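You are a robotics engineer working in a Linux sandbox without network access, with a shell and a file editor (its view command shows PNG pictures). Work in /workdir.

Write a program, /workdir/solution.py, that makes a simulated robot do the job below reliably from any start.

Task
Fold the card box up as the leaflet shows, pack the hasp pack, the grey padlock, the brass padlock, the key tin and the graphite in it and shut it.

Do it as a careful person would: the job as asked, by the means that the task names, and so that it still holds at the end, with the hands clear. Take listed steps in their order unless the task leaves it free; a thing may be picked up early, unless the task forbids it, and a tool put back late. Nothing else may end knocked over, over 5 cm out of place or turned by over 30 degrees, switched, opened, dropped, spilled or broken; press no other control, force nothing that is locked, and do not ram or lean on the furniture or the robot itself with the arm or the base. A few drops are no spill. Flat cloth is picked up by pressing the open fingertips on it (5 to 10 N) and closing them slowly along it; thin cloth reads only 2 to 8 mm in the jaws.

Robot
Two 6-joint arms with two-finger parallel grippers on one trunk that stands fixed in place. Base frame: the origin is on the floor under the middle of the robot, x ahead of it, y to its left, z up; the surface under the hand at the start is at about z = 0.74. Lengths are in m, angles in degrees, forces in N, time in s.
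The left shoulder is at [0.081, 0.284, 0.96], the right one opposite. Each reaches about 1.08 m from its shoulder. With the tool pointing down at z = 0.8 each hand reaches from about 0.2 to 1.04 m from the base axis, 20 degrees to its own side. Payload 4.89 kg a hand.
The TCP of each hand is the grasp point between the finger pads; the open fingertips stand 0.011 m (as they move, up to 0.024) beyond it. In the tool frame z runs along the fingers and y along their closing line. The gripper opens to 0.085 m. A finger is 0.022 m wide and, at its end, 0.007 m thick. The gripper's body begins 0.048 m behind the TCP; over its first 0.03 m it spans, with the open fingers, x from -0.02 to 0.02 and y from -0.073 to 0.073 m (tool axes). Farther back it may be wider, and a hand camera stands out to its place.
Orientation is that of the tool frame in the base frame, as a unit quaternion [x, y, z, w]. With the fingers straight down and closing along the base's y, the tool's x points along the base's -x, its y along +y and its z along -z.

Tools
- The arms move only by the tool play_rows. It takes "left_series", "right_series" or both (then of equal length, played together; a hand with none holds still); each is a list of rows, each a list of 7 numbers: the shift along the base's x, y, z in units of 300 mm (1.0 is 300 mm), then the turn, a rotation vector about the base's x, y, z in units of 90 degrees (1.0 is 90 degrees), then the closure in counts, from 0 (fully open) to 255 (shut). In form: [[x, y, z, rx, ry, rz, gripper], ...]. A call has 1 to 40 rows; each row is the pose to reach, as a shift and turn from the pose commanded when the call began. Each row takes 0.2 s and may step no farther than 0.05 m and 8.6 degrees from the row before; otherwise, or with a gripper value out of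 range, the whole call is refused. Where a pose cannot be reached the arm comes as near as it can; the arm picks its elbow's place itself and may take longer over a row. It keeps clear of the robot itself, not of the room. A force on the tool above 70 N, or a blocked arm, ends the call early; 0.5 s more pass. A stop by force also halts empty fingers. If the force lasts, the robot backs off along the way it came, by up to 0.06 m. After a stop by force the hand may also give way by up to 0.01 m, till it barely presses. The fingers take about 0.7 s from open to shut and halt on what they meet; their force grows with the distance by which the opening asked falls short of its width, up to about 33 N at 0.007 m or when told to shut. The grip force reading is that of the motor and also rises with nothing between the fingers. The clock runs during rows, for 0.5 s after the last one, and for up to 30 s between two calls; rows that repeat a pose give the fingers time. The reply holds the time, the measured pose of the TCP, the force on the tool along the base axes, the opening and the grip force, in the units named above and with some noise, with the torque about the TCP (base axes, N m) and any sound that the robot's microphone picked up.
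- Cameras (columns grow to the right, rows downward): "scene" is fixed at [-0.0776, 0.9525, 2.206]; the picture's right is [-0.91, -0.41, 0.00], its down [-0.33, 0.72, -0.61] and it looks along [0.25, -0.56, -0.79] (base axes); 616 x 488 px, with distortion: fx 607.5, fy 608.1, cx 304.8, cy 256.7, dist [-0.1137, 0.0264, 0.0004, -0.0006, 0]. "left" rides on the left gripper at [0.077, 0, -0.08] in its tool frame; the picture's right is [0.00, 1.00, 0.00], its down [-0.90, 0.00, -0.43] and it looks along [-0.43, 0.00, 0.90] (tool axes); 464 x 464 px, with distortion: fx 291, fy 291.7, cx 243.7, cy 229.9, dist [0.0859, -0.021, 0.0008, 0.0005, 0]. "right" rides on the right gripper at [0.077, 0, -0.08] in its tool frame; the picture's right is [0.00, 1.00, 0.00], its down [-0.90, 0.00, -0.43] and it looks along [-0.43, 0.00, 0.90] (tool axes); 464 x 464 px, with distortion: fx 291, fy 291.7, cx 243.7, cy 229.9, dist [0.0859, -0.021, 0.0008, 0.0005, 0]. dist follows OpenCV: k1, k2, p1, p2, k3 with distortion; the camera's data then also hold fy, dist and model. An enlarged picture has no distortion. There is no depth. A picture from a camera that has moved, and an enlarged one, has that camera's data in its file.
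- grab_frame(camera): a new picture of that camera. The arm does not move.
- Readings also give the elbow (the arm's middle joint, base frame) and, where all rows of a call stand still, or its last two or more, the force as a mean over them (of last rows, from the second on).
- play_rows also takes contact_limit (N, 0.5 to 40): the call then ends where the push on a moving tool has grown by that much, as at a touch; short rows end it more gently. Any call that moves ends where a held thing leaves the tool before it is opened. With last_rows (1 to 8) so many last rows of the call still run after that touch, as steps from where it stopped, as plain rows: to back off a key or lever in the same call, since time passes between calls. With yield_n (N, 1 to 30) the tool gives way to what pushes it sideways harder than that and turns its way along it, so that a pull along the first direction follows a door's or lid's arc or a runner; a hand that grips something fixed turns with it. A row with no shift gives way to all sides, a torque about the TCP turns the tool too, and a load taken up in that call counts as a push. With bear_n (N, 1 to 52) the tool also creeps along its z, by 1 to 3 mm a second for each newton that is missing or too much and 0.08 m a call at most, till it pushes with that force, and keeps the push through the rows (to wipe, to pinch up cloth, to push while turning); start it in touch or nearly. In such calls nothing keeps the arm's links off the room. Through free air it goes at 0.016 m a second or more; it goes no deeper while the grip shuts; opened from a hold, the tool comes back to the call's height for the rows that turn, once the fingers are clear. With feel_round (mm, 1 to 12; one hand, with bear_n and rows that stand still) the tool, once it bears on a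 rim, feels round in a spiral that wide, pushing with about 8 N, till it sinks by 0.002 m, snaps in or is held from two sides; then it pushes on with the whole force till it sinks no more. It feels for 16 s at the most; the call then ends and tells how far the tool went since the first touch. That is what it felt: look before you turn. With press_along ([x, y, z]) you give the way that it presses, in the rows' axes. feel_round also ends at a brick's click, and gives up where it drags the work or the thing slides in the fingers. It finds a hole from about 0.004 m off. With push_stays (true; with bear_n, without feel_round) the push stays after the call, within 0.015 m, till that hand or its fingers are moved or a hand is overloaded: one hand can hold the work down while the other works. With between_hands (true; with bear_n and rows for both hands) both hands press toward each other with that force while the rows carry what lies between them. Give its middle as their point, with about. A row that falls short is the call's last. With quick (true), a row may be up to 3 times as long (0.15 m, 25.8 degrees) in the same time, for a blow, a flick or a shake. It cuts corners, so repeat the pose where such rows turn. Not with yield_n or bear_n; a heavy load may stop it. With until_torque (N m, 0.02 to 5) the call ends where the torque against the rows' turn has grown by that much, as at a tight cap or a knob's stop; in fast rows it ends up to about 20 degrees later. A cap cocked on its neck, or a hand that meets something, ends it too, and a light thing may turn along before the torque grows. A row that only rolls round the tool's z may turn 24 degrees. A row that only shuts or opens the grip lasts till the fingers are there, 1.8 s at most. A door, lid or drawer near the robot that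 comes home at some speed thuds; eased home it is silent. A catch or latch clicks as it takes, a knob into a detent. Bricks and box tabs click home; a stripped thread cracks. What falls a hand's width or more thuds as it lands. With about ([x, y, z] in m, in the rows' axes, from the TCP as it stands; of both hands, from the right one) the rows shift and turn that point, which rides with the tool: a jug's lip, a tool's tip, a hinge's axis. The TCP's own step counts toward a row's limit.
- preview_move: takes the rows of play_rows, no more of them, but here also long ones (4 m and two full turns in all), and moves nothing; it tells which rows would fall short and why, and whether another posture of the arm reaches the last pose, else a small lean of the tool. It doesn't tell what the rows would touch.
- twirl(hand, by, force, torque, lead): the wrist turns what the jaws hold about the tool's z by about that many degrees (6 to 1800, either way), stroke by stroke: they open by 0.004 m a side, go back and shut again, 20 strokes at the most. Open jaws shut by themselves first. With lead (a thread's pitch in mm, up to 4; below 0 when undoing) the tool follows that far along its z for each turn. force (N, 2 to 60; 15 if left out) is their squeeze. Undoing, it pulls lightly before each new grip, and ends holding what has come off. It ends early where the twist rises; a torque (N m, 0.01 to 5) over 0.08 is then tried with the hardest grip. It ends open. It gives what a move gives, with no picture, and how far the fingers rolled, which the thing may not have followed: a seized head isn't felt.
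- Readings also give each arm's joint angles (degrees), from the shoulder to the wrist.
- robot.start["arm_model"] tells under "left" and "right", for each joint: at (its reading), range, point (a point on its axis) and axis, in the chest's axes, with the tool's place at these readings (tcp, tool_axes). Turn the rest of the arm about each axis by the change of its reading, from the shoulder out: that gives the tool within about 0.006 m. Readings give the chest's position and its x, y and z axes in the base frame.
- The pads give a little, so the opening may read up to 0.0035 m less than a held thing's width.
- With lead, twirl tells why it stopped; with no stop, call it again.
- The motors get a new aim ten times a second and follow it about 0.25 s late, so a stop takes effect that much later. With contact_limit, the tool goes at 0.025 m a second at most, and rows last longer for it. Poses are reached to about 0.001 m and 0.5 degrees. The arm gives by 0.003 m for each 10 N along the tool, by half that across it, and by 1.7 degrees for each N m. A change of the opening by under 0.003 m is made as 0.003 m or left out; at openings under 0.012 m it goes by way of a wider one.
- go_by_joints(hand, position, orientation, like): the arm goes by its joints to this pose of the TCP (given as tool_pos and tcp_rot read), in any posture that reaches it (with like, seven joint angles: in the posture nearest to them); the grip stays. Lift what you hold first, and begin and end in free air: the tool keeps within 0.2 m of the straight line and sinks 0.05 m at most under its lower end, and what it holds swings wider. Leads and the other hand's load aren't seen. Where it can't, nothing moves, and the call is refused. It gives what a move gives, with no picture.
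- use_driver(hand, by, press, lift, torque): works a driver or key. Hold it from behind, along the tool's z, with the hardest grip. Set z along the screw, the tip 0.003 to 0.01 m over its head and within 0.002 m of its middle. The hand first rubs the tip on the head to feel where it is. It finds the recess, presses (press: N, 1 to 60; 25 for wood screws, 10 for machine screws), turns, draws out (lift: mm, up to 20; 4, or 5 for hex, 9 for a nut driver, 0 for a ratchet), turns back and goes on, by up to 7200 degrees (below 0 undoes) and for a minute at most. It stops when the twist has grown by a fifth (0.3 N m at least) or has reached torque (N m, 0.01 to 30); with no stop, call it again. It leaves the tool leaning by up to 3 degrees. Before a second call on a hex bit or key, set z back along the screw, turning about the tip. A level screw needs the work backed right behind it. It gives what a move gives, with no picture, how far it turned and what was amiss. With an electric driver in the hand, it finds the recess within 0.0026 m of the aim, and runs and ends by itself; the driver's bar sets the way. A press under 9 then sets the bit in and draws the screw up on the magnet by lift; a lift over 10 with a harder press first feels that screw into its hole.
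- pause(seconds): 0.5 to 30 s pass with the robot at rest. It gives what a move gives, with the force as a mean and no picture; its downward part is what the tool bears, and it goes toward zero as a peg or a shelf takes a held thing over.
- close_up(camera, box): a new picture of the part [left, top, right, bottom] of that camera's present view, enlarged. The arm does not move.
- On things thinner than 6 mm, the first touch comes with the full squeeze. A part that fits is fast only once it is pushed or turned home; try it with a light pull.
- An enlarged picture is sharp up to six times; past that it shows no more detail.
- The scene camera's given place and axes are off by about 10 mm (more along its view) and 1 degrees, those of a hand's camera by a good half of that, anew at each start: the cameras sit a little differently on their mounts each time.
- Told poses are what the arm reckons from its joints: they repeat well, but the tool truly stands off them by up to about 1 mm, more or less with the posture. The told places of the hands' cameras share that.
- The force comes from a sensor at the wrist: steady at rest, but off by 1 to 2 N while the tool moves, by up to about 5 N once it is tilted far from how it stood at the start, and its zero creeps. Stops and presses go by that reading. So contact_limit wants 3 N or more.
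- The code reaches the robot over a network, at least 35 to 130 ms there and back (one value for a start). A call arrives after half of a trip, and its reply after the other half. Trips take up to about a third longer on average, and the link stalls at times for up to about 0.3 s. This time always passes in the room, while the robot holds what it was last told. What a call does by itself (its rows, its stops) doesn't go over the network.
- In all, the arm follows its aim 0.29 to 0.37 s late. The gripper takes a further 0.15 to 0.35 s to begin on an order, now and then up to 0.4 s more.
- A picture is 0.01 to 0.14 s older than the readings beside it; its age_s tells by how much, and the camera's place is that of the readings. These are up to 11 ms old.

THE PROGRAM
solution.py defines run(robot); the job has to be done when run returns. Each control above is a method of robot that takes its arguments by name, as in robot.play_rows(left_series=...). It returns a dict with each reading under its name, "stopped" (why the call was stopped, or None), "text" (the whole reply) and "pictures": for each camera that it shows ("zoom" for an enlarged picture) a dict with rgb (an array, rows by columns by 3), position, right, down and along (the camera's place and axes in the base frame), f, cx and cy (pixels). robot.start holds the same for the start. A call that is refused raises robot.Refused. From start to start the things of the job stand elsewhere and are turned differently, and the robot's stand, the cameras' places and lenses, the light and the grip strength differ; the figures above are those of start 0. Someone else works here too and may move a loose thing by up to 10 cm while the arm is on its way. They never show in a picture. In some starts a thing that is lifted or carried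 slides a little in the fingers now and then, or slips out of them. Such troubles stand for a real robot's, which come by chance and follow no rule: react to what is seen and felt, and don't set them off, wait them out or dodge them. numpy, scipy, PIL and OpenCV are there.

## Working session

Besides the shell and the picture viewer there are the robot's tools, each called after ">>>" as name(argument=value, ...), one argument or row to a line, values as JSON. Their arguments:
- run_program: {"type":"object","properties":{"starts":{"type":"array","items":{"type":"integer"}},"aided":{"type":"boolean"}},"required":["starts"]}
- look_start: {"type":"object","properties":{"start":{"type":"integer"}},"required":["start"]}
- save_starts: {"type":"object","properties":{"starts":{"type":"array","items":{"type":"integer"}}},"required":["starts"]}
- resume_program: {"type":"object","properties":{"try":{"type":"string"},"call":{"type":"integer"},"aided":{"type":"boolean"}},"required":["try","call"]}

Start 0 reads:
clock: 0.0
left_tool_pos: [0.5992, 0.3662, 0.9983]
left_tcp_rot: [0.0, 1.0, 0.0, 0.0]
left_contact_force: [0.0, 0.0, 0.0]
left_moment: [0.0, 0.0, 0.0]
left_finger_gap: 0.0852
left_gripper_force: 0.1
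left_joint angles: [-8.6, 8.0, 0.0, 103.0, 111.0, 90.0, -8.6]
left_elbow: [0.1199, 0.422, 1.381]
right_tool_pos: [0.5489, -0.1127, 1.0392]
right_tcp_rot: [0.0, 1.0, 0.0, 0.0]
right_contact_force: [0.0, 0.0, 0.0]
right_moment: [0.0, 0.0, 0.0]
right_finger_gap: 0.0852
right_gripper_force: 0.0
right_joint angles: [18.7, 11.1, 0.0, 93.0, 104.1, 90.0, 18.7]
right_elbow: [0.135, -0.3869, 1.3769]
chest position: [0.0001, 0.0001, 0.96]
chest axes: [[1.0, 0.0, 0.0], [0.0, 1.0, 0.0], [0.0, 0.0, 1.0]]
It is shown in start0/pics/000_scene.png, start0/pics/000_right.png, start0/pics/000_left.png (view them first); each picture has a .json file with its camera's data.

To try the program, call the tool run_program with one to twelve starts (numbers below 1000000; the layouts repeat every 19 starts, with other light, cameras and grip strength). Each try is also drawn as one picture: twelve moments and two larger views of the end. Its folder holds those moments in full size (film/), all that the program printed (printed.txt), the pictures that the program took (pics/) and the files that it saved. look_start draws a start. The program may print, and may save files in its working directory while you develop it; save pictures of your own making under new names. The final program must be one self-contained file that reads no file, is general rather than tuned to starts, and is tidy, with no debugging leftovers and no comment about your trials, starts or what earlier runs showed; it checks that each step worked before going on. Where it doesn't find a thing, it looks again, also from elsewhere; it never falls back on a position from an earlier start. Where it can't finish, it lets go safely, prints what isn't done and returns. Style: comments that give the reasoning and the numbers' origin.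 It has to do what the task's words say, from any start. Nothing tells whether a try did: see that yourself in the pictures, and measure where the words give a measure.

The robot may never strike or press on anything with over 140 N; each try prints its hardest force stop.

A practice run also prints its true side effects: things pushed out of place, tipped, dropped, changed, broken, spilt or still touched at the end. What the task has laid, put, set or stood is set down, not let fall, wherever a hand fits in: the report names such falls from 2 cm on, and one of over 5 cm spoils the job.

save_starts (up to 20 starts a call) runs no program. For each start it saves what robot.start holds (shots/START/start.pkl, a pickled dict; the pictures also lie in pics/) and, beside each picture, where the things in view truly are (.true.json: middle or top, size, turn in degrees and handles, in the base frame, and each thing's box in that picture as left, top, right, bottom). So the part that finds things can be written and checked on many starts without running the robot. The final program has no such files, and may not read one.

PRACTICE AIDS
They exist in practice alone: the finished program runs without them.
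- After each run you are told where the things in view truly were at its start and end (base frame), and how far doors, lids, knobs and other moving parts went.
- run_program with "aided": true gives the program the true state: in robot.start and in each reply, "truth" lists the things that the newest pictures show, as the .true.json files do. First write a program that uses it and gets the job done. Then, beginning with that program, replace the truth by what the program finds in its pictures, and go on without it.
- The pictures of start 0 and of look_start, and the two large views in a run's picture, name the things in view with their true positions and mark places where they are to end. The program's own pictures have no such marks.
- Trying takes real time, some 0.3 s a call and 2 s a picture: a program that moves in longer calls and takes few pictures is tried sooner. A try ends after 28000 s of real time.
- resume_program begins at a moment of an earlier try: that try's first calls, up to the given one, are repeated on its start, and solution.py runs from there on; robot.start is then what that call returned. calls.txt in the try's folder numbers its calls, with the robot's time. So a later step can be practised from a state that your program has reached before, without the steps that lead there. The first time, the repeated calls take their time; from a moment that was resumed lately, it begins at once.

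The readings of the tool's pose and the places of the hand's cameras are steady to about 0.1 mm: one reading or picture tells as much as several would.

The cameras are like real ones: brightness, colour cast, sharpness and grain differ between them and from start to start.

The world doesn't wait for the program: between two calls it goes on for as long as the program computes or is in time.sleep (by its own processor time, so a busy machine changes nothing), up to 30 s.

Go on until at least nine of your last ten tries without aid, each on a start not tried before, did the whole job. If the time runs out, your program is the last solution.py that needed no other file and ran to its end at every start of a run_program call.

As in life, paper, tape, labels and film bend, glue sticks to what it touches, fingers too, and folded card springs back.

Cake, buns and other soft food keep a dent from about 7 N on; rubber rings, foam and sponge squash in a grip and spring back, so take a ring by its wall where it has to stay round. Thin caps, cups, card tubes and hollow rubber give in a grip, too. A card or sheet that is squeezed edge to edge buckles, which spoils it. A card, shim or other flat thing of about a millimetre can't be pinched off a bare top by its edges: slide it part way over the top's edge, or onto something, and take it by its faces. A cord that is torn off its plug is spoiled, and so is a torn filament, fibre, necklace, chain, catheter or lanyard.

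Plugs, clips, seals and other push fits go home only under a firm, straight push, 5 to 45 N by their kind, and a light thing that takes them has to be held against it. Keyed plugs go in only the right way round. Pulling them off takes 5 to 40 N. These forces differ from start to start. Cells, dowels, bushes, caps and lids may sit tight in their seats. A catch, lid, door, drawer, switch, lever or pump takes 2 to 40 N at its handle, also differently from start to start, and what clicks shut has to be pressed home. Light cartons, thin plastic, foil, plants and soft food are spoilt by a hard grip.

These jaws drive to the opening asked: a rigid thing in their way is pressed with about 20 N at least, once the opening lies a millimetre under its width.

```bash
cd /workdir; ls -laR . | head -50; cat start0/pics/*.json; nproc; free -g; python3 -c "import cv2, scipy, numpy; print(cv2.__version__, scipy.__version__, numpy.__version__)"
```

```text
.:
total 16
drwxr-xr-x  4 agent agent 4096 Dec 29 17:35 .
drwxr-xr-x 22 root  root  4096 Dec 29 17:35 ..
drwxr-xr-x  2 agent agent 4096 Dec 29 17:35 pics
drwxr-xr-x  3 agent agent 4096 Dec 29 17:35 start0

./pics:
total 8
drwxr-xr-x 2 agent agent 4096 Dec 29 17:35 .
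drwxr-xr-x 4 agent agent 4096 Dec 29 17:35 ..

./start0:
total 12
drwxr-xr-x 3 agent agent 4096 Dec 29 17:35 .
drwxr-xr-x 4 agent agent 4096 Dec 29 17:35 ..
drwxr-xr-x 2 agent agent 4096 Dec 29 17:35 pics

./start0/pics:
total 1060
drwxr-xr-x 2 agent agent   4096 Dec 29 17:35 .
drwxr-xr-x 3 agent agent   4096 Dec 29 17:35 ..
-rw-r--r-- 1 agent agent    274 Jan  1  1970 000_left.json
-rw-r--r-- 1 agent agent 311336 Jan  1  1970 000_left.png
-rw-r--r-- 1 agent agent    275 Jan  1  1970 000_right.json
-rw-r--r-- 1 agent agent 303477 Jan  1  1970 000_right.png
-rw-r--r-- 1 agent agent    278 Jan  1  1970 000_scene.json
-rw-r--r-- 1 agent agent 439438 Jan  1  1970 000_scene.png
{"position": [0.5222, 0.3658, 1.0788], "right": [-0.0012, 1.0, -0.0012], "down": [0.9026, 0.0016, 0.4303], "along": [0.4303, -0.0005, -0.9026], "f": 291.0, "cx": 243.7, "cy": 229.9, "fy": 291.7, "dist": [0.0859, -0.021, 0.0008, 0.0005, 0], "model": "radial", "age_s": 0.032}{"position": [0.4721, -0.1123, 1.1198], "right": [-0.0013, 1.0, -0.0016], "down": [0.9027, 0.0018, 0.4303], "along": [0.4303, -0.0008, -0.9027], "f": 291.0, "cx": 243.7, "cy": 229.9, "fy": 291.7, "dist": [0.0859, -0.021, 0.0008, 0.0005, 0], "model": "radial", "age_s": 0.038}{"position": [-0.0776, 0.9525, 2.206], "right": [-0.9102, -0.4143, 0.0], "down": [-0.3279, 0.7203, -0.6112], "along": [0.2532, -0.5563, -0.7915], "f": 607.5, "cx": 304.8, "cy": 256.7, "fy": 608.1, "dist": [-0.1137, 0.0264, 0.0004, -0.0006, 0], "model": "radial", "age_s": 0.074}2
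               total        used        free      shared  buff/cache   available
Mem:               3           0           3           0           0           3
Swap:              0           0           0
4.12.0 1.16.1 2.3.5
```

View /workdir/start0/pics/000_scene.png

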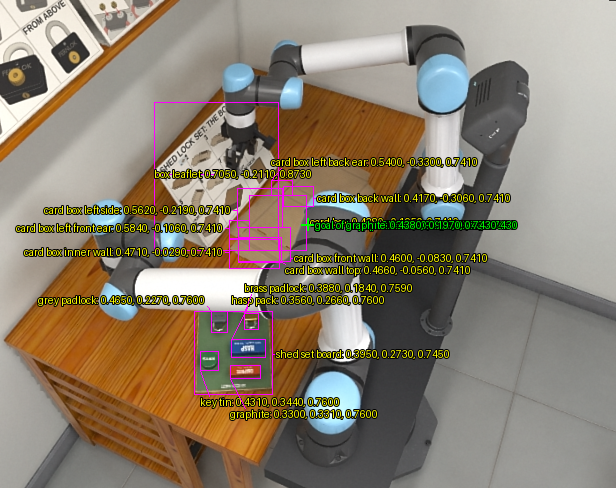

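View /workdir/start0/pics/000_right.png

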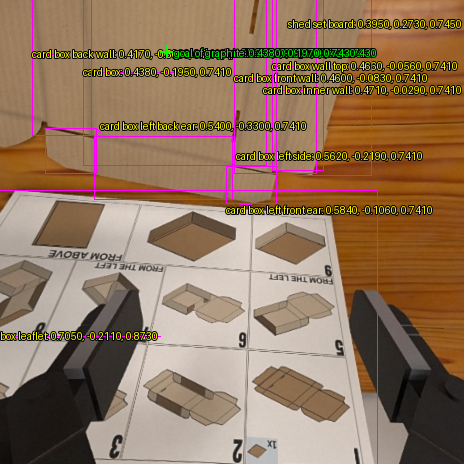

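View /workdir/start0/pics/000_left.png

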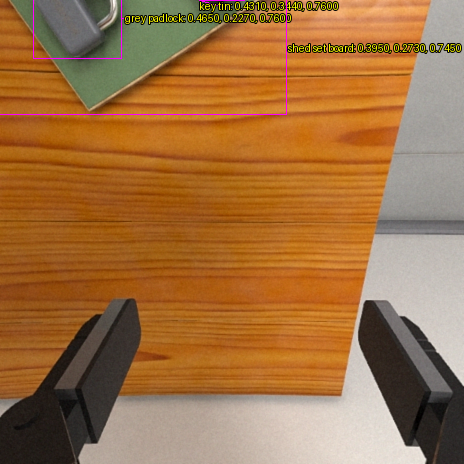

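>>> save_starts(
  starts=[0,1,2,3,4,5,6,7,8,9,10,11,12,13,14,15,16,17,18],
)

```text
shots/0: start.pkl, pics/000_scene.true.json, pics/000_right.true.json, pics/000_left.true.json
shots/1: start.pkl, pics/000_scene.true.json, pics/000_right.true.json, pics/000_left.true.json
shots/2: start.pkl, pics/000_scene.true.json, pics/000_right.true.json, pics/000_left.true.json
shots/3: start.pkl, pics/000_scene.true.json, pics/000_right.true.json, pics/000_left.true.json
shots/4: start.pkl, pics/000_scene.true.json, pics/000_right.true.json, pics/000_left.true.json
shots/5: start.pkl, pics/000_scene.true.json, pics/000_right.true.json, pics/000_left.true.json
shots/6: start.pkl, pics/000_scene.true.json, pics/000_right.true.json, pics/000_left.true.json
shots/7: start.pkl, pics/000_scene.true.json, pics/000_right.true.json, pics/000_left.true.json
shots/8: start.pkl, pics/000_scene.true.json, pics/000_right.true.json, pics/000_left.true.json
shots/9: start.pkl, pics/000_scene.true.json, pics/000_right.true.json, pics/000_left.true.json
shots/10: start.pkl, pics/000_scene.true.json, pics/000_right.true.json, pics/000_left.true.json
shots/11: start.pkl, pics/000_scene.true.json, pics/000_right.true.json, pics/000_left.true.json
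shots/12: start.pkl, pics/000_scene.true.json, pics/000_right.true.json, pics/000_left.true.json
shots/13: start.pkl, pics/000_scene.true.json, pics/000_right.true.json, pics/000_left.true.json
shots/14: start.pkl, pics/000_scene.true.json, pics/000_right.true.json, pics/000_left.true.json
shots/15: start.pkl, pics/000_scene.true.json, pics/000_right.true.json, pics/000_left.true.json
shots/16: start.pkl, pics/000_scene.true.json, pics/000_right.true.json, pics/000_left.true.json
shots/17: start.pkl, pics/000_scene.true.json, pics/000_right.true.json, pics/000_left.true.json
shots/18: start.pkl, pics/000_scene.true.json, pics/000_right.true.json, pics/000_left.true.json
```

```bash
cd /workdir; ls shots/0/pics; python3 -c "
import json,pickle
d=json.load(open('shots/0/pics/000_scene.true.json'))
if isinstance(d,dict):
    for k,v in d.items():
        if isinstance(v,list):
            for x in v: print(k,x)
        else: print(k,v)
else:
    for x in d: print(x)
s=pickle.load(open('shots/0/start.pkl','rb'))
for k,v in s.items():
    if k=='pictures':
        print({a:list(b.keys()) for a,b in v.items()})
    else: print(k,v)
"
```

```text
000_left.json
000_left.png
000_left.true.json
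000_right.json
000_right.png
000_right.true.json
000_scene.json
000_scene.png
000_scene.true.json
time_s 0.0
things {'name': 'card box', 'centre': [0.438, -0.195, 0.741], 'size': [0.203, 0.178, 0.003], 'yaw': 169.0, 'tilt': 0, 'foot_top_z': [0.74, 0.743], 'box': [249, 195, 306, 250]}
things {'name': 'hasp pack', 'centre': [0.356, 0.266, 0.76], 'size': [0.092, 0.038, 0.018], 'yaw': 28.0, 'tilt': 0, 'foot_top_z': [0.751, 0.769], 'box': [231, 339, 265, 357]}
things {'name': 'card box inside', 'top': [0.438, -0.197, 0.743], 'size': [0.176, 0.141], 'yaw': 169.0}
things {'name': 'grey padlock', 'centre': [0.465, 0.227, 0.76], 'size': [0.045, 0.065, 0.018], 'yaw': 28.0, 'tilt': 0, 'foot_top_z': [0.751, 0.769], 'box': [211, 311, 227, 332]}
things {'name': 'brass padlock', 'centre': [0.388, 0.184, 0.759], 'size': [0.04, 0.059, 0.016], 'yaw': 28.0, 'tilt': 0, 'foot_top_z': [0.751, 0.767], 'box': [244, 313, 258, 329]}
things {'name': 'key tin', 'centre': [0.431, 0.344, 0.76], 'size': [0.046, 0.046, 0.018], 'yaw': 28.0, 'tilt': 0, 'foot_top_z': [0.751, 0.769], 'box': [200, 351, 218, 370]}
things {'name': 'graphite', 'centre': [0.33, 0.331, 0.76], 'size': [0.078, 0.026, 0.018], 'yaw': 28.0, 'tilt': 0, 'foot_top_z': [0.751, 0.769], 'box': [230, 365, 260, 378]}
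things {'name': 'box leaflet', 'centre': [0.705, -0.211, 0.873], 'size': [0.42, 0.193, 0.265], 'yaw': -95.0, 'tilt': 0, 'foot_top_z': [0.74, 1.005], 'box': [154, 102, 278, 250]}
things {'name': 'card box left front ear', 'centre': [0.584, -0.106, 0.741], 'handles': [[0.579, -0.082, 0.741]], 'moves': 'turns', 'axis': [0.98, -0.19, 0.0], 'pivot': [0.579, -0.135, 0.741], 'now': -0.0, 'shut_open': [90.0, 0.0], 'box': [229, 220, 249, 238]}
things {'name': 'card box front wall', 'centre': [0.46, -0.083, 0.741], 'moves': 'turns', 'axis': [0.98, -0.19, 0.0], 'pivot': [0.456, -0.107, 0.741], 'now': -0.0, 'shut_open': [90.0, 0.0], 'box': [238, 227, 290, 261]}
things {'name': 'card box wall top', 'centre': [0.466, -0.056, 0.741], 'moves': 'turns', 'axis': [0.98, -0.19, 0.0], 'pivot': [0.465, -0.059, 0.741], 'now': -0.0, 'shut_open': [90.0, 0.0], 'box': [238, 237, 281, 262]}
things {'name': 'card box left side', 'centre': [0.562, -0.219, 0.741], 'moves': 'turns', 'axis': [-0.19, -0.98, 0.0], 'pivot': [0.538, -0.214, 0.741], 'now': 0.0, 'shut_open': [90.0, 0.0], 'box': [237, 188, 282, 227]}
things {'name': 'card box inner wall', 'centre': [0.471, -0.029, 0.741], 'handles': [[0.474, -0.013, 0.741]], 'moves': 'turns', 'axis': [0.98, -0.19, 0.0], 'pivot': [0.466, -0.053, 0.741], 'now': -0.0, 'shut_open': [90.0, 0.0], 'box': [229, 239, 279, 268]}
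things {'name': 'shed set board', 'centre': [0.395, 0.273, 0.745], 'size': [0.2, 0.26, 0.011], 'yaw': 28.0, 'tilt': 0, 'foot_top_z': [0.74, 0.751], 'box': [194, 311, 272, 394]}
things {'name': 'card box left back ear', 'centre': [0.54, -0.33, 0.741], 'handles': [[0.527, -0.349, 0.741]], 'moves': 'turns', 'axis': [-0.98, 0.19, 0.0], 'pivot': [0.546, -0.303, 0.741], 'now': 0.0, 'shut_open': [90.0, 0.0], 'box': [271, 180, 292, 195]}
things {'name': 'card box back wall', 'centre': [0.417, -0.306, 0.741], 'moves': 'turns', 'axis': [-0.98, 0.19, 0.0], 'pivot': [0.421, -0.282, 0.741], 'now': -0.0, 'shut_open': [90.0, 0.0], 'box': [283, 186, 313, 206]}
stopped None
text clock: 0.0
left_tool_pos: [0.5992, 0.3662, 0.9983]
left_tcp_rot: [0.0, 1.0, 0.0, 0.0]
left_contact_force: [0.0, 0.0, 0.0]
left_moment: [0.0, 0.0, 0.0]
left_finger_gap: 0.0852
left_gripper_force: 0.1
left_joint angles: [-8.6, 8.0, 0.0, 103.0, 111.0, 90.0, -8.6]
left_elbow: [0.1199, 0.422, 1.381]
right_tool_pos: [0.5489, -0.1127, 1.0392]
right_tcp_rot: [0.0, 1.0, 0.0, 0.0]
right_contact_force: [0.0, 0.0, 0.0]
right_moment: [0.0, 0.0, 0.0]
right_finger_gap: 0.0852
right_gripper_force: 0.0
right_joint angles: [18.7, 11.1, 0.0, 93.0, 104.1, 90.0, 18.7]
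right_elbow: [0.135, -0.3869, 1.3769]
chest position: [0.0001, 0.0001, 0.96]
chest axes: [[1.0, 0.0, 0.0], [0.0, 1.0, 0.0], [0.0, 0.0, 1.0]]
clock 0.0
left_tool_pos [0.5992, 0.3662, 0.9983]
left_tcp_rot [0.0, 1.0, 0.0, 0.0]
left_contact_force [0.0, 0.0, 0.0]
left_moment [0.0, 0.0, 0.0]
left_finger_gap 0.0852
left_gripper_force 0.1
left_joint angles [-8.6, 8.0, 0.0, 103.0, 111.0, 90.0, -8.6]
left_elbow [0.1199, 0.422, 1.381]
right_tool_pos [0.5489, -0.1127, 1.0392]
right_tcp_rot [0.0, 1.0, 0.0, 0.0]
right_contact_force [0.0, 0.0, 0.0]
right_moment [0.0, 0.0, 0.0]
right_finger_gap 0.0852
right_gripper_force 0.0
right_joint angles [18.7, 11.1, 0.0, 93.0, 104.1, 90.0, 18.7]
right_elbow [0.135, -0.3869, 1.3769]
chest position [0.0001, 0.0001, 0.96]
chest axes [[1.0, 0.0, 0.0], [0.0, 1.0, 0.0], [0.0, 0.0, 1.0]]
{'scene': ['position', 'right', 'down', 'along', 'f', 'cx', 'cy', 'fy', 'dist', 'model', 'age_s', 'rgb'], 'right': ['position', 'right', 'down', 'along', 'f', 'cx', 'cy', 'fy', 'dist', 'model', 'age_s', 'rgb'], 'left': ['position', 'right', 'down', 'along', 'f', 'cx', 'cy', 'fy', 'dist', 'model', 'age_s', 'rgb']}
arm_model {'left': {'at': [-8.62, 8.0, 0.0, 102.98, 110.96, 89.98, -8.63], 'range': [[-170.0, 170.0], [-95.0, 112.0], [0.0, 0.0], [2.0, 164.0], [-66.0, 273.0], [-170.0, 170.0], [-175.0, 175.0]], 'point': [[0.06, 0.42, 0.0], [0.0807, 0.2836, 0.0], [0.0807, 0.2836, 0.0], [0.1195, 0.4219, 0.4209], [0.4814, 0.4768, 0.2805], [0.5005, 0.3513, 0.2805], [0.5993, 0.3662, 0.1805]], 'axis': [[0.0, 0.0, -1.0], [-0.15, 0.9887, 0.0], [0.0, 0.0, 0.0], [-0.15, 0.9887, 0.0], [0.15, -0.9887, 0.0], [0.9887, 0.15, -0.0004], [0.0003, 0.0004, 1.0]], 'slides': [False, False, False, False, False, False, False], 'tcp': [0.5992, 0.3662, 0.0384], 'tool_axes': [[-1.0, 0.0001, 0.0003], [0.0001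, 1.0, -0.0004], [-0.0003, -0.0004, -1.0]]}, 'right': {'at': [18.75, 11.09, 0.0, 93.05, 104.1, 90.03, 18.73], 'range': [[-170.0, 170.0], [-95.0, 112.0], [0.0, 0.0], [2.0, 164.0], [-66.0, 273.0], [-170.0, 170.0], [-175.0, 175.0]], 'point': [[0.06, -0.42, 0.0], [0.0157, -0.2893, 0.0], [0.0157, -0.2893, 0.0], [0.1352, -0.3871, 0.4171], [0.4951, -0.2649, 0.3213], [0.4543, -0.1447, 0.3213], [0.549, -0.1126, 0.2212]], 'axis': [[0.0, 0.0, 1.0], [-0.3214, 0.9469, 0.0], [0.0, 0.0, 0.0], [-0.3214, 0.9469, 0.0], [0.3214, -0.9469, 0.0], [-0.9469, -0.3214, 0.0007], [-0.0005, -0.0007, -1.0]], 'slides': [False, False, False, False, False, False, False], 'tcp': [0.5489, -0.1127, 0.0792], 'tool_axes': [[-1.0, -0.0002, 0.0005], [-0.0002, 1.0, -0.0007], [-0.0005, -0.0007, -1.0]]}}
```

```bash
cd /workdir; mkdir -p tools v; python3 -c "
import json,pickle
import numpy as np
from PIL import Image
ims=[]
for i in range(19):
    s=pickle.load(open(f'shots/{i}/start.pkl','rb'))
    d={}
    for c in ['scene','left','right']:
        for t in json.load(open(f'shots/{i}/pics/000_{c}.true.json'))['things']: d[t['name']]=t
    def g(n):
        t=d.get(n)
        return None if t is None else (t.get('centre',t.get('top')),t.get('yaw'))
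    print(i,'box',g('card box'),d['card box']['size'],'board',g('shed set board'),'leaf',g('box leaflet'), s['left_tool_pos'],s['right_tool_pos'])
    ims.append(s['pictures']['scene']['rgb'])
    print('    ',[ (n[:5],d[n]['size'],d[n]['yaw']) for n in ['hasp pack','grey padlock','brass padlock','key tin','graphite'] if n in d], set(k for k in d if not k.startswith('card'))-set(['hasp pack','grey padlock','brass padlock','key tin','graphite','box leaflet','shed set board']))
print([i.shape for i in ims])
H=max(i.shape[0] for i in ims);W=max(i.shape[1] for i in ims)
m=np.zeros((H*2,W*3,3),np.uint8)
for k in range(6):
    im=ims[k]; m[(k//3)*H:(k//3)*H+im.shape[0],(k%3)*W:(k%3)*W+im.shape[1]]=im
Image.fromarray(m).save('v/m.png')
"
```

```text
0 box ([0.438, -0.195, 0.741], 169.0) [0.203, 0.178, 0.003] board ([0.395, 0.273, 0.745], 28.0) leaf ([0.705, -0.211, 0.873], -95.0) [0.5992, 0.3662, 0.9983] [0.5489, -0.1127, 1.0392]
     [('hasp ', [0.092, 0.038, 0.018], 28.0), ('grey ', [0.045, 0.065, 0.018], 28.0), ('brass', [0.04, 0.059, 0.016], 28.0), ('key t', [0.046, 0.046, 0.018], 28.0), ('graph', [0.078, 0.026, 0.018], 28.0)] set()
1 box ([0.457, -0.227, 0.741], 176.0) [0.203, 0.178, 0.003] board ([0.572, 0.138, 0.745], -113.0) leaf ([0.779, -0.274, 0.873], -92.0) [0.6367, 0.2997, 1.0154] [0.6304, -0.2603, 1.067]
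     [('hasp ', [0.092, 0.038, 0.018], -113.0), ('grey ', [0.045, 0.065, 0.018], -113.0), ('brass', [0.04, 0.059, 0.016], -113.0), ('key t', [0.046, 0.046, 0.018], -113.0), ('graph', [0.078, 0.026, 0.018], -113.0)] set()
2 box ([0.448, -0.11, 0.741], -151.0) [0.203, 0.178, 0.003] board ([0.604, 0.215, 0.745], -151.0) leaf ([0.803, -0.197, 0.873], -86.0) [0.6477, 0.3879, 0.979] [0.5887, -0.1324, 1.0807]
     [('hasp ', [0.092, 0.038, 0.018], -151.0), ('grey ', [0.045, 0.065, 0.018], -151.0), ('brass', [0.04, 0.059, 0.016], -151.0), ('key t', [0.046, 0.046, 0.018], -151.0), ('graph', [0.078, 0.026, 0.018], -151.0)] set()
3 box ([0.444, -0.171, 0.741], -156.0) [0.203, 0.178, 0.003] board ([0.644, 0.27, 0.745], 124.0) leaf ([0.797, -0.158, 0.873], -93.0) [0.5411, 0.3968, 0.9868] [0.605, -0.1775, 1.0147]
     [('hasp ', [0.092, 0.038, 0.018], 124.0), ('grey ', [0.045, 0.065, 0.018], 124.0), ('brass', [0.04, 0.059, 0.016], 124.0), ('key t', [0.046, 0.046, 0.018], 124.0), ('graph', [0.078, 0.026, 0.018], 124.0)] set()
4 box ([0.46, -0.265, 0.741], -170.0) [0.203, 0.178, 0.003] board ([0.616, 0.134, 0.745], -131.0) leaf ([0.789, -0.33, 0.873], -90.0) [0.5612, 0.2376, 1.0503] [0.6351, -0.3266, 1.0035]
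     [('hasp ', [0.092, 0.038, 0.018], -131.0), ('grey ', [0.045, 0.065, 0.018], -131.0), ('brass', [0.04, 0.059, 0.016], -131.0), ('key t', [0.046, 0.046, 0.018], -131.0), ('graph', [0.078, 0.026, 0.018], -131.0)] set()
5 box ([0.56, -0.276, 0.741], 150.0) [0.203, 0.178, 0.003] board ([0.57, 0.171, 0.745], -99.0) leaf ([0.912, -0.3, 0.873], -76.0) [0.6177, 0.2625, 1.0115] [0.6571, -0.2715, 1.0755]
     [('hasp ', [0.092, 0.038, 0.018], -99.0), ('grey ', [0.045, 0.065, 0.018], -99.0), ('brass', [0.04, 0.059, 0.016], -99.0), ('key t', [0.046, 0.046, 0.018], -99.0), ('graph', [0.078, 0.026, 0.018], -99.0)] set()
6 box ([0.466, -0.265, 0.741], 141.0) [0.203, 0.178, 0.003] board ([0.473, 0.131, 0.745], 29.0) leaf ([0.801, -0.149, 0.873], -94.0) [0.5345, 0.1692, 0.9936] [0.6177, -0.3304, 1.0085]
     [('hasp ', [0.092, 0.038, 0.018], 29.0), ('grey ', [0.045, 0.065, 0.018], 29.0), ('brass', [0.04, 0.059, 0.016], 29.0), ('key t', [0.046, 0.046, 0.018], 29.0), ('graph', [0.078, 0.026, 0.018], 29.0)] set()
7 box ([0.455, -0.202, 0.741], 175.0) [0.203, 0.178, 0.003] board ([0.612, 0.268, 0.745], -44.0) leaf ([0.805, -0.199, 0.873], -78.0) [0.5584, 0.3626, 1.0351] [0.5371, -0.1609, 1.0251]
     [('hasp ', [0.092, 0.038, 0.018], -44.0), ('grey ', [0.045, 0.065, 0.018], -44.0), ('brass', [0.04, 0.059, 0.016], -44.0), ('key t', [0.046, 0.046, 0.018], -44.0), ('graph', [0.078, 0.026, 0.018], -44.0)] set()
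8 box ([0.492, -0.162, 0.741], 179.0) [0.203, 0.178, 0.003] board ([0.559, 0.162, 0.745], 105.0) leaf ([0.919, -0.169, 0.873], -108.0) [0.6506, 0.2606, 1.0734] [0.6449, -0.2833, 1.001]
     [('hasp ', [0.092, 0.038, 0.018], 105.0), ('grey ', [0.045, 0.065, 0.018], 105.0), ('brass', [0.04, 0.059, 0.016], 105.0), ('key t', [0.046, 0.046, 0.018], 105.0), ('graph', [0.078, 0.026, 0.018], 105.0)] set()
9 box ([0.504, -0.152, 0.741], 163.0) [0.203, 0.178, 0.003] board ([0.507, 0.182, 0.745], -117.0) leaf ([0.786, -0.199, 0.873], -89.0) [0.5504, 0.3222, 1.0192] [0.7126, -0.2692, 1.0048]
     [('hasp ', [0.092, 0.038, 0.018], -117.0), ('grey ', [0.045, 0.065, 0.018], -117.0), ('brass', [0.04, 0.059, 0.016], -117.0), ('key t', [0.046, 0.046, 0.018], -117.0), ('graph', [0.078, 0.026, 0.018], -117.0)] set()
10 box ([0.431, -0.202, 0.741], 174.0) [0.203, 0.178, 0.003] board None leaf ([0.763, -0.225, 0.873], -103.0) [0.6813, 0.4082, 0.9744] [0.553, -0.2182, 1.0721]
     [('hasp ', [0.092, 0.038, 0.018], -157.0), ('brass', [0.04, 0.059, 0.016], -157.0), ('key t', [0.046, 0.046, 0.018], -157.0), ('graph', [0.078, 0.026, 0.018], -157.0)] set()
11 box ([0.44, -0.231, 0.741], 150.0) [0.203, 0.178, 0.003] board None leaf ([0.753, -0.13, 0.873], -82.0) [0.5475, 0.3342, 1.0078] [0.5778, -0.1827, 1.0068]
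     [('hasp ', [0.092, 0.038, 0.018], 7.0), ('grey ', [0.045, 0.065, 0.018], 7.0), ('brass', [0.04, 0.059, 0.016], 7.0), ('key t', [0.046, 0.046, 0.018], 7.0), ('graph', [0.078, 0.026, 0.018], 7.0)] set()
12 box ([0.408, -0.21, 0.741], 158.0) [0.203, 0.178, 0.003] board ([0.517, 0.182, 0.745], -180.0) leaf ([0.769, -0.163, 0.873], -92.0) [0.6075, 0.2746, 1.019] [0.6361, -0.1461, 1.032]
     [('hasp ', [0.092, 0.038, 0.018], -180.0), ('grey ', [0.045, 0.065, 0.018], -180.0), ('brass', [0.04, 0.059, 0.016], -180.0), ('key t', [0.046, 0.046, 0.018], -180.0), ('graph', [0.078, 0.026, 0.018], -180.0)] set()
13 box ([0.466, -0.139, 0.741], -155.0) [0.203, 0.178, 0.003] board ([0.424, 0.221, 0.745], -3.0) leaf ([0.797, -0.067, 0.873], -79.0) [0.4945, 0.391, 1.059] [0.552, -0.0972, 1.0751]
     [('hasp ', [0.092, 0.038, 0.018], -3.0), ('grey ', [0.045, 0.065, 0.018], -3.0), ('brass', [0.04, 0.059, 0.016], -3.0), ('key t', [0.046, 0.046, 0.018], -3.0), ('graph', [0.078, 0.026, 0.018], -3.0)] set()
14 box ([0.425, -0.21, 0.741], -7.0) [0.203, 0.178, 0.003] board ([0.593, 0.273, 0.745], 83.0) leaf ([0.721, -0.2, 0.873], -87.0) [0.6022, 0.4702, 1.0258] [0.6339, -0.1773, 0.9776]
     [('hasp ', [0.092, 0.038, 0.018], 83.0), ('grey ', [0.045, 0.065, 0.018], 83.0), ('brass', [0.04, 0.059, 0.016], 83.0), ('key t', [0.046, 0.046, 0.018], 83.0), ('graph', [0.078, 0.026, 0.018], 83.0)] set()
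15 box ([0.482, -0.174, 0.741], -167.0) [0.203, 0.178, 0.003] board ([0.633, 0.135, 0.745], -105.0) leaf ([0.834, -0.323, 0.873], -90.0) [0.587, 0.2757, 1.0667] [0.6907, -0.2358, 0.9802]
     [('hasp ', [0.092, 0.038, 0.018], -105.0), ('grey ', [0.045, 0.065, 0.018], -105.0), ('brass', [0.04, 0.059, 0.016], -105.0), ('key t', [0.046, 0.046, 0.018], -105.0), ('graph', [0.078, 0.026, 0.018], -105.0)] set()
16 box ([0.388, -0.232, 0.741], 175.0) [0.203, 0.178, 0.003] board ([0.591, 0.159, 0.745], -81.0) leaf ([0.742, -0.242, 0.873], -94.0) [0.6356, 0.272, 1.0577] [0.5699, -0.2875, 1.0126]
     [('hasp ', [0.092, 0.038, 0.018], -81.0), ('grey ', [0.045, 0.065, 0.018], -81.0), ('brass', [0.04, 0.059, 0.016], -81.0), ('key t', [0.046, 0.046, 0.018], -81.0), ('graph', [0.078, 0.026, 0.018], -81.0)] set()
17 box ([0.435, -0.168, 0.741], 166.0) [0.203, 0.178, 0.003] board ([0.556, 0.207, 0.745], -45.0) leaf ([0.832, -0.185, 0.873], -89.0) [0.544, 0.2541, 1.0615] [0.676, -0.1594, 0.9804]
     [('hasp ', [0.092, 0.038, 0.018], -45.0), ('grey ', [0.045, 0.065, 0.018], -45.0), ('brass', [0.04, 0.059, 0.016], -45.0), ('key t', [0.046, 0.046, 0.018], -45.0), ('graph', [0.078, 0.026, 0.018], -45.0)] set()
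18 box ([0.52, -0.228, 0.741], 156.0) [0.203, 0.178, 0.003] board ([0.628, 0.149, 0.745], 123.0) leaf ([0.865, -0.249, 0.873], -102.0) [0.626, 0.2228, 1.0146] [0.696, -0.3362, 1.0]
     [('hasp ', [0.092, 0.038, 0.018], 123.0), ('grey ', [0.045, 0.065, 0.018], 123.0), ('brass', [0.04, 0.059, 0.016], 123.0), ('key t', [0.046, 0.046, 0.018], 123.0), ('graph', [0.078, 0.026, 0.018], 123.0)] set()
[(488, 616, 3), (488, 616, 3), (488, 616, 3), (488, 616, 3), (488, 616, 3), (488, 616, 3), (488, 616, 3), (488, 616, 3), (488, 616, 3), (488, 616, 3), (488, 616, 3), (488, 616, 3), (488, 616, 3), (488, 616, 3), (488, 616, 3), (488, 616, 3), (488, 616, 3), (488, 616, 3), (488, 616, 3)]
```

View /workdir/v/m.png

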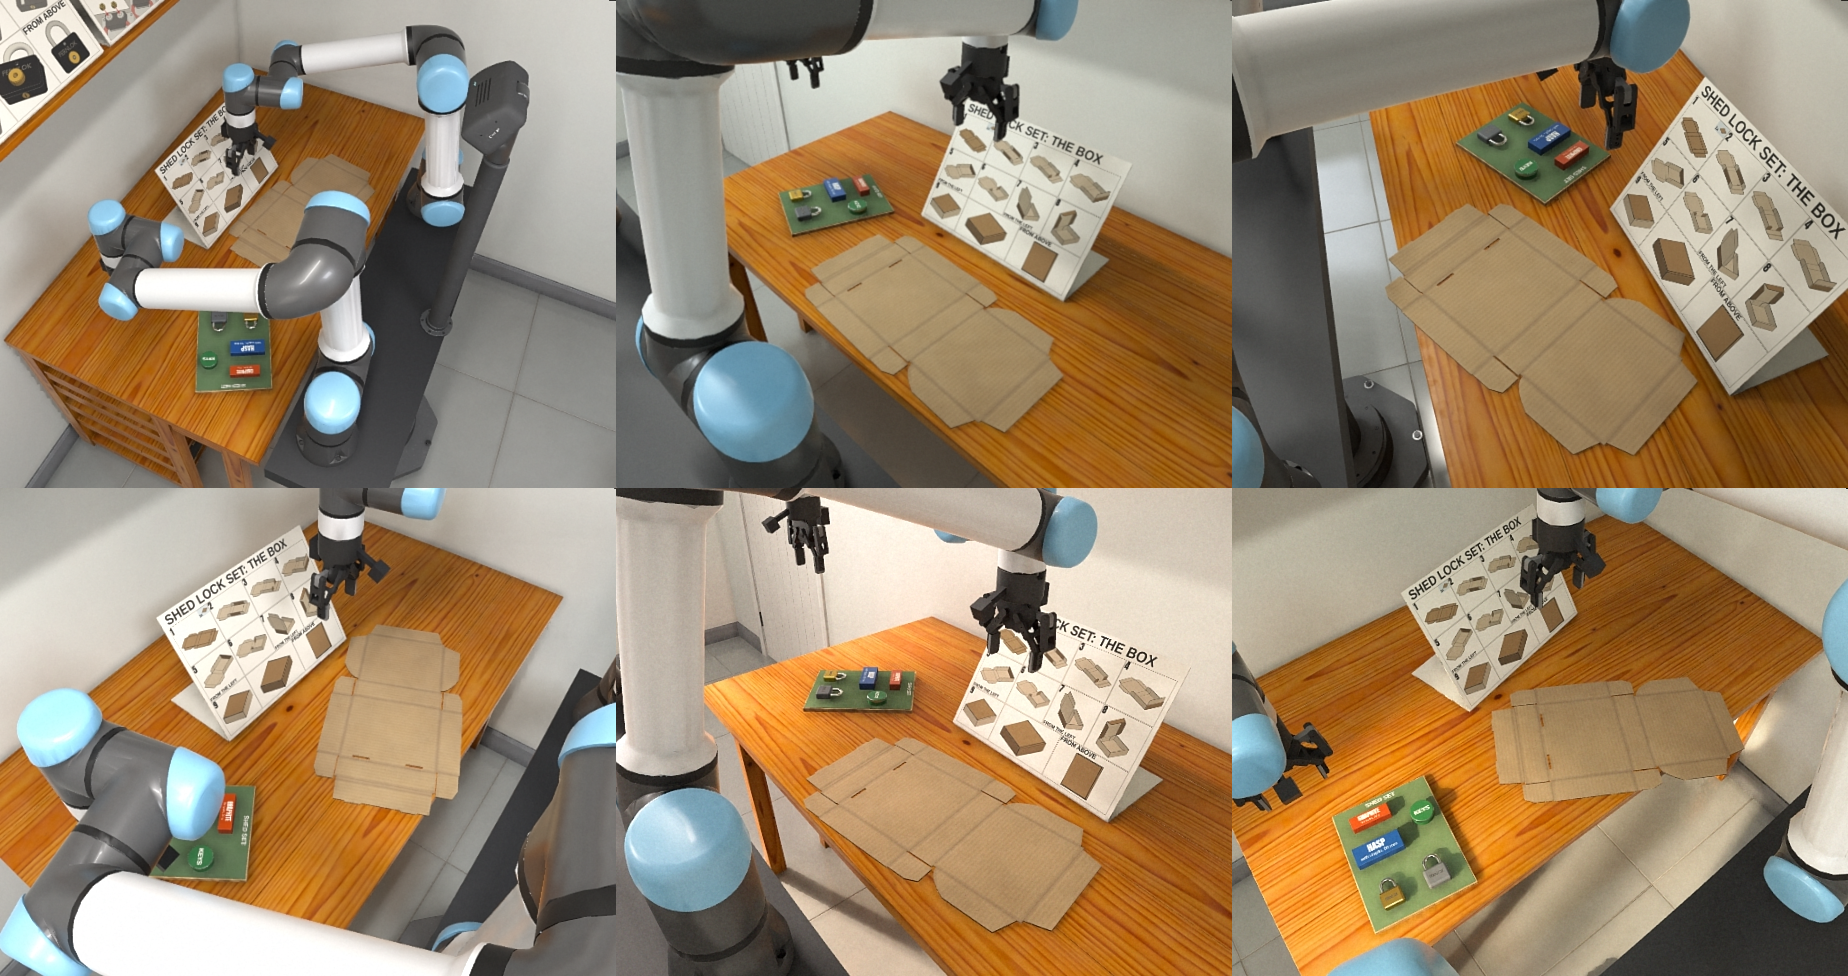

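```bash
cd /workdir; python3 -c "
import json,pickle
import numpy as np
acc={}
for i in range(19):
    d={}
    for c in ['scene','left','right']:
        for t in json.load(open(f'shots/{i}/pics/000_{c}.true.json'))['things']: d[t['name']]=t
    b=d['card box']; c=np.array(b['centre']); 
    fw=d.get('card box front wall'); 
    if fw is None: continue
    ax=np.array(fw['axis']); a=np.radians(b['yaw']); 
    if np.cos(a)*ax[0]+np.sin(a)*ax[1]<0: a+=np.pi
    R=np.array([[np.cos(a),np.sin(a),0],[-np.sin(a),np.cos(a),0],[0,0,1]])
    for n,t in d.items():
        if n.startswith('card box'):
            e=acc.setdefault(n,{})
            for k in ['centre','pivot','top']:
                if k in t: e.setdefault(k,[]).append(R@(np.array(t[k])-c))
            if 'axis' in t: e.setdefault('axis',[]).append(R@np.array(t['axis']))
            if 'handles' in t: e.setdefault('h',[]).append(R@(np.array(t['handles'][0])-c))
            if 'shut_open' in t: e.setdefault('so',[]).append(t['shut_open'])
    print(i,round(np.degrees(a)%360,1),end='; ')
print()
for n,e in acc.items():
    print(n,len(e.get('centre',[])),{k:(np.round(np.mean(v,0)*(1000 if k not in('axis','so') else 1),1).tolist()) for k,v in e.items()})
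"
cat > solution.py <<'EOF'
import numpy as np
from PIL import Image
def run(robot):
    p=robot.start['pictures']['scene']
    r=robot.close_up(camera='scene',box=[370,75,616,400])
    print(r['text'])
    r=robot.close_up(camera='scene',box=[150,190,480,470])
    r=robot.close_up(camera='scene',box=[380,100,520,240])
    r=robot.close_up(camera='scene',box=[480,130,616,270])
    r=robot.close_up(camera='scene',box=[440,220,580,360])
    print([k for k in dir(robot) if not k.startswith('_')])
EOF
```

```text
0 349.0; 1 356.0; 2 29.0; 3 24.0; 4 10.0; 5 330.0; 6 321.0; 7 355.0; 9 343.0; 10 354.0; 11 330.0; 12 338.0; 13 25.0; 14 173.0; 16 355.0; 17 346.0; 18 336.0; 
card box 17 {'centre': [0.0, 0.0, 0.0]}
card box inside 0 {'top': [-0.1, -1.8, 2.0]}
card box left front ear 16 {'centre': [126.0, 114.8, 0.0], 'pivot': [126.8, 85.6, 0.0], 'axis': [1.0, 0.0, 0.0], 'h': [116.0, 137.7, 0.0], 'so': [90.0, 0.0]}
card box front wall 17 {'centre': [-0.1, 113.7, 0.0], 'pivot': [0.0, 88.9, 0.0], 'axis': [1.0, 0.0, 0.0], 'so': [90.0, 0.0]}
card box wall top 12 {'centre': [-0.3, 141.6, 0.0], 'pivot': [-0.2, 137.9, 0.0], 'axis': [1.0, 0.0, 0.0], 'so': [90.0, 0.0]}
card box left side 16 {'centre': [126.1, -0.1, 0.0], 'pivot': [101.3, 0.0, 0.0], 'axis': [0.0, -1.0, 0.0], 'so': [90.0, 0.0]}
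card box inner wall 9 {'centre': [-0.4, 169.2, 0.0], 'pivot': [-0.5, 144.7, 0.0], 'axis': [1.0, 0.0, 0.0], 'h': [-0.5, 185.2, 0.0], 'so': [90.0, 0.0]}
card box left back ear 16 {'centre': [125.9, -113.4, 0.0], 'pivot': [126.7, -85.9, 0.0], 'axis': [-1.0, -0.0, 0.0], 'h': [116.0, -134.3, 0.0], 'so': [90.0, 0.0]}
card box back wall 16 {'centre': [-0.2, -113.9, 0.0], 'pivot': [-0.3, -89.1, 0.0], 'axis': [-1.0, 0.0, 0.0], 'so': [90.0, 0.0]}
card box left lid wing 8 {'centre': [115.6, -226.0, 0.0], 'pivot': [96.4, -222.8, 0.0], 'axis': [-0.0, -1.0, 0.0], 'h': [129.5, -237.4, 0.0], 'so': [90.0, 0.0]}
card box lid 5 {'centre': [-1.7, -222.7, 0.0], 'pivot': [-0.9, -138.4, 0.0], 'axis': [-1.0, 0.0, 0.0], 'so': [90.0, 0.0]}
card box right side 2 {'centre': [-125.8, 0.3, 0.0], 'pivot': [-101.2, 0.0, 0.0], 'axis': [0.0, 1.0, 0.0], 'so': [90.0, 0.0]}
card box right front ear 3 {'centre': [-126.0, 114.6, 0.0], 'pivot': [-127.2, 85.0, 0.0], 'axis': [1.0, -0.0, 0.0], 'h': [-121.9, 137.2, 0.0], 'so': [90.0, 0.0]}
card box right back ear 1 {'centre': [-127.3, -112.3, 0.0], 'pivot': [-127.6, -85.2, 0.0], 'axis': [-1.0, 0.0, 0.0], 'h': [-122.6, -133.9, 0.0], 'so': [90.0, 0.0]}
card box right lid wing 1 {'centre': [-117.5, -225.0, 0.0], 'pivot': [-98.7, -221.7, 0.0], 'axis': [0.0, 1.0, 0.0], 'h': [-132.2, -235.9, 0.0], 'so': [90.0, 0.0]}
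```

>>> run_program(
  starts=[2],
  aided=true,
)

```text
start 2: the program ran to its end; ended at 0 s after 5 calls; force stops 0; side effects: none; picture: runs/002_start2/film.png
truly, at the start (base frame, m): card box middle [0.448, -0.11, 0.741], turned -151.0 degrees; hasp pack middle [0.643, 0.223, 0.76], turned -151.0 degrees; card box inside top [0.449, -0.112, 0.743], turned -151.0 degrees; grey padlock middle [0.534, 0.261, 0.76], turned -151.0 degrees; brass padlock middle [0.61, 0.304, 0.759], turned -151.0 degrees; key tin middle [0.568, 0.144, 0.76], turned -151.0 degrees; graphite middle [0.669, 0.157, 0.76], turned -151.0 degrees; shed set board middle [0.604, 0.215, 0.745], turned -151.0 degrees; box leaflet middle [0.803, -0.197, 0.873], turned -86.0 degrees; card box left back ear middle [0.613, -0.148, 0.741], turned to 0.0 degrees (shut 90.0, open 0.0); card box left side middle [0.558, -0.049, 0.741], turned to 0.0 degrees (shut 90.0, open 0.0); card box back wall middle [0.503, -0.21, 0.741], turned to -0.0 degrees (shut 90.0, open 0.0); card box left lid wing middle [0.659, -0.251, 0.741], turned to 0.0 degrees (shut 90.0, open 0.0); card box lid middle [0.556, -0.305, 0.741], turned to 0.0 degrees (shut 90.0, open 0.0); card box left front ear middle [0.502, 0.051, 0.741], turned to -0.0 degrees (shut 90.0, open 0.0); card box front wall middle [0.392, -0.011, 0.741], turned to -0.0 degrees (shut 90.0, open 0.0)
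truly, at the end (base frame, m): card box middle [0.448, -0.11, 0.741], turned -151.0 degrees; hasp pack middle [0.643, 0.223, 0.76], turned -151.0 degrees; card box inside top [0.449, -0.112, 0.743], turned -151.0 degrees; grey padlock middle [0.534, 0.261, 0.76], turned -151.0 degrees; brass padlock middle [0.61, 0.304, 0.759], turned -151.0 degrees; key tin middle [0.568, 0.144, 0.76], turned -151.0 degrees; graphite middle [0.669, 0.157, 0.76], turned -151.0 degrees; shed set board middle [0.604, 0.215, 0.745], turned -151.0 degrees; box leaflet middle [0.803, -0.197, 0.873], turned -86.0 degrees; card box left back ear middle [0.613, -0.148, 0.741], turned to 0.0 degrees (shut 90.0, open 0.0); card box left side middle [0.558, -0.049, 0.741], turned to 0.0 degrees (shut 90.0, open 0.0); card box back wall middle [0.503, -0.21, 0.741], turned to -0.0 degrees (shut 90.0, open 0.0); card box left lid wing middle [0.659, -0.251, 0.741], turned to 0.0 degrees (shut 90.0, open 0.0); card box lid middle [0.556, -0.305, 0.741], turned to 0.0 degrees (shut 90.0, open 0.0); card box left front ear middle [0.502, 0.051, 0.741], turned to -0.0 degrees (shut 90.0, open 0.0); card box front wall middle [0.392, -0.011, 0.741], turned to -0.0 degrees (shut 90.0, open 0.0)
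truly, parts that move: card box left back ear turns from 90 (shut) to 0 (open) degrees: 0 at the start, 0 to 0 on the way, 0 at the end; card box left side turns from 90 (shut) to 0 (open) degrees: 0 at the start, 0 to 0 on the way, 0 at the end; card box back wall turns from 90 (shut) to 0 (open) degrees: -0 at the start, -0 to -0 on the way, -0 at the end; card box left lid wing turns from 90 (shut) to 0 (open) degrees: 0 at the start, 0 to 0 on the way, 0 at the end; card box lid turns from 90 (shut) to 0 (open) degrees: 0 at the start, 0 to 0 on the way, 0 at the end; card box left front ear turns from 90 (shut) to 0 (open) degrees: -0 at the start, -0 to -0 on the way, -0 at the end; card box front wall turns from 90 (shut) to 0 (open) degrees: -0 at the start, -0 to -0 on the way, -0 at the end
1.44 times; it has an f, cx and cy of its own
['Refused', 'start']
```

```bash
cd /workdir; ls -R runs | head -40; cat runs/002_start2/calls.txt; python3 -c "
from PIL import Image
import glob
fs=sorted(glob.glob('runs/002_start2/pics/*zoom*.png'))
ims=[Image.open(f) for f in fs]; print([i.size for i in ims])
m=Image.new('RGB',(sum(i.size[0] for i in ims[2:]),max(i.size[1] for i in ims[2:])))
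x=0
for i in ims[2:]: m.paste(i,(x,0)); x+=i.size[0]
m.save('v/m.png')
"
```

```text
runs:
002_start2

runs/002_start2:
calls.txt
film
film.png
pics
printed.txt
solution.py

runs/002_start2/film:
00_0s.png
01_0s.png
02_0s.png
03_0s.png
04_0s.png
05_0s.png
06_0s.png
07_0s.png
08_0s.png
09_0s.png
10_0s.png
11_0s.png

runs/002_start2/pics:
000_left.json
000_left.png
000_right.json
000_right.png
000_scene.json
000_scene.png
001_zoom.json
001_zoom.png
002_zoom.json
002_zoom.png
003_zoom.json
003_zoom.png
004_zoom.json
004_zoom.png
1 0.1 s close_up
2 0.1 s close_up
3 0.2 s close_up
4 0.2 s close_up
5 0.2 s close_up
[(616, 488), (616, 488), (616, 488), (616, 488), (616, 488)]
```

View /workdir/v/m.png

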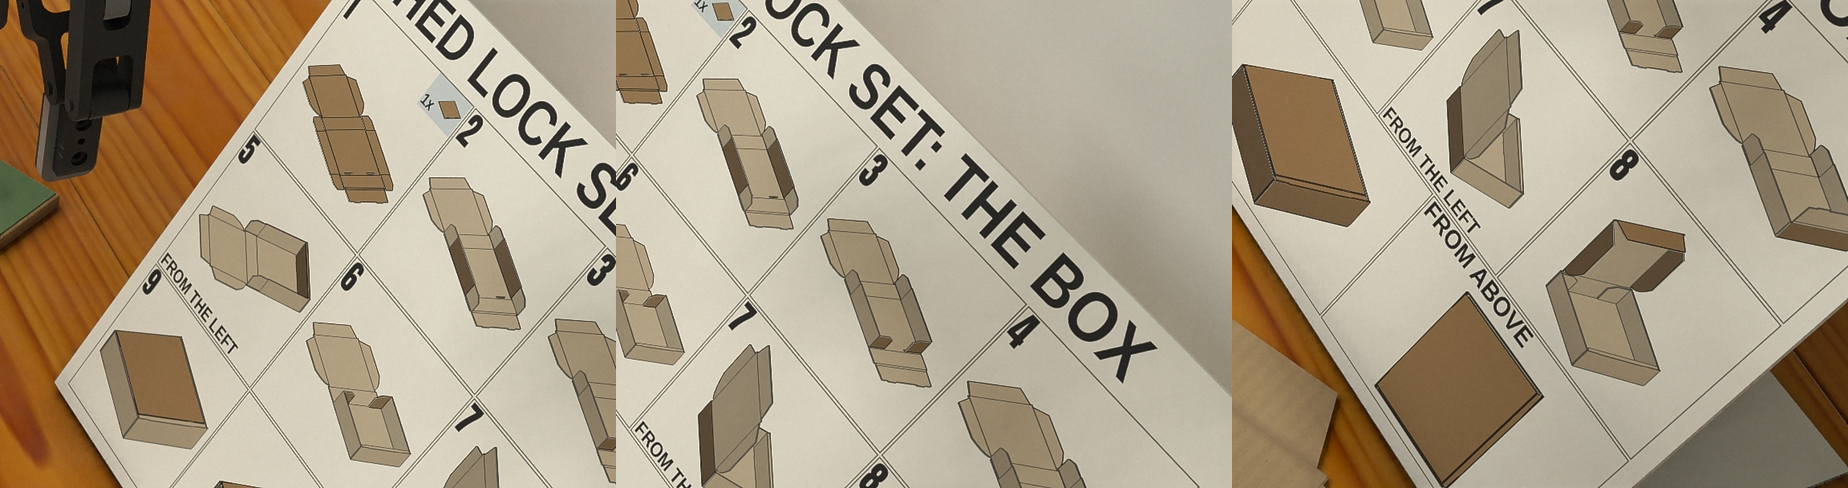

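```bash
cd /workdir; cat > solution.py <<'EOF'
import numpy as np, pickle
def run(robot):
    out=[]
    for x in range(360,600,85):
        for y in range(70,400,68):
            x0=min(x,616-103)
            r=robot.close_up(camera='scene',box=[x0,y,x0+103,y+81]); out.append(r['pictures']['zoom'])
    for x in range(150,450,130):
        for y in range(190,440,100):
            y0=min(y,488-122)
            r=robot.close_up(camera='scene',box=[x,y0,x+154,y0+122]); out.append(r['pictures']['zoom'])
    pickle.dump(out,open('zooms.pkl','wb'))
    print({k:v for k,v in out[0].items() if k!='rgb'})
    print(robot.start['truth'][:3])
EOF
```

```text
(no output)
```

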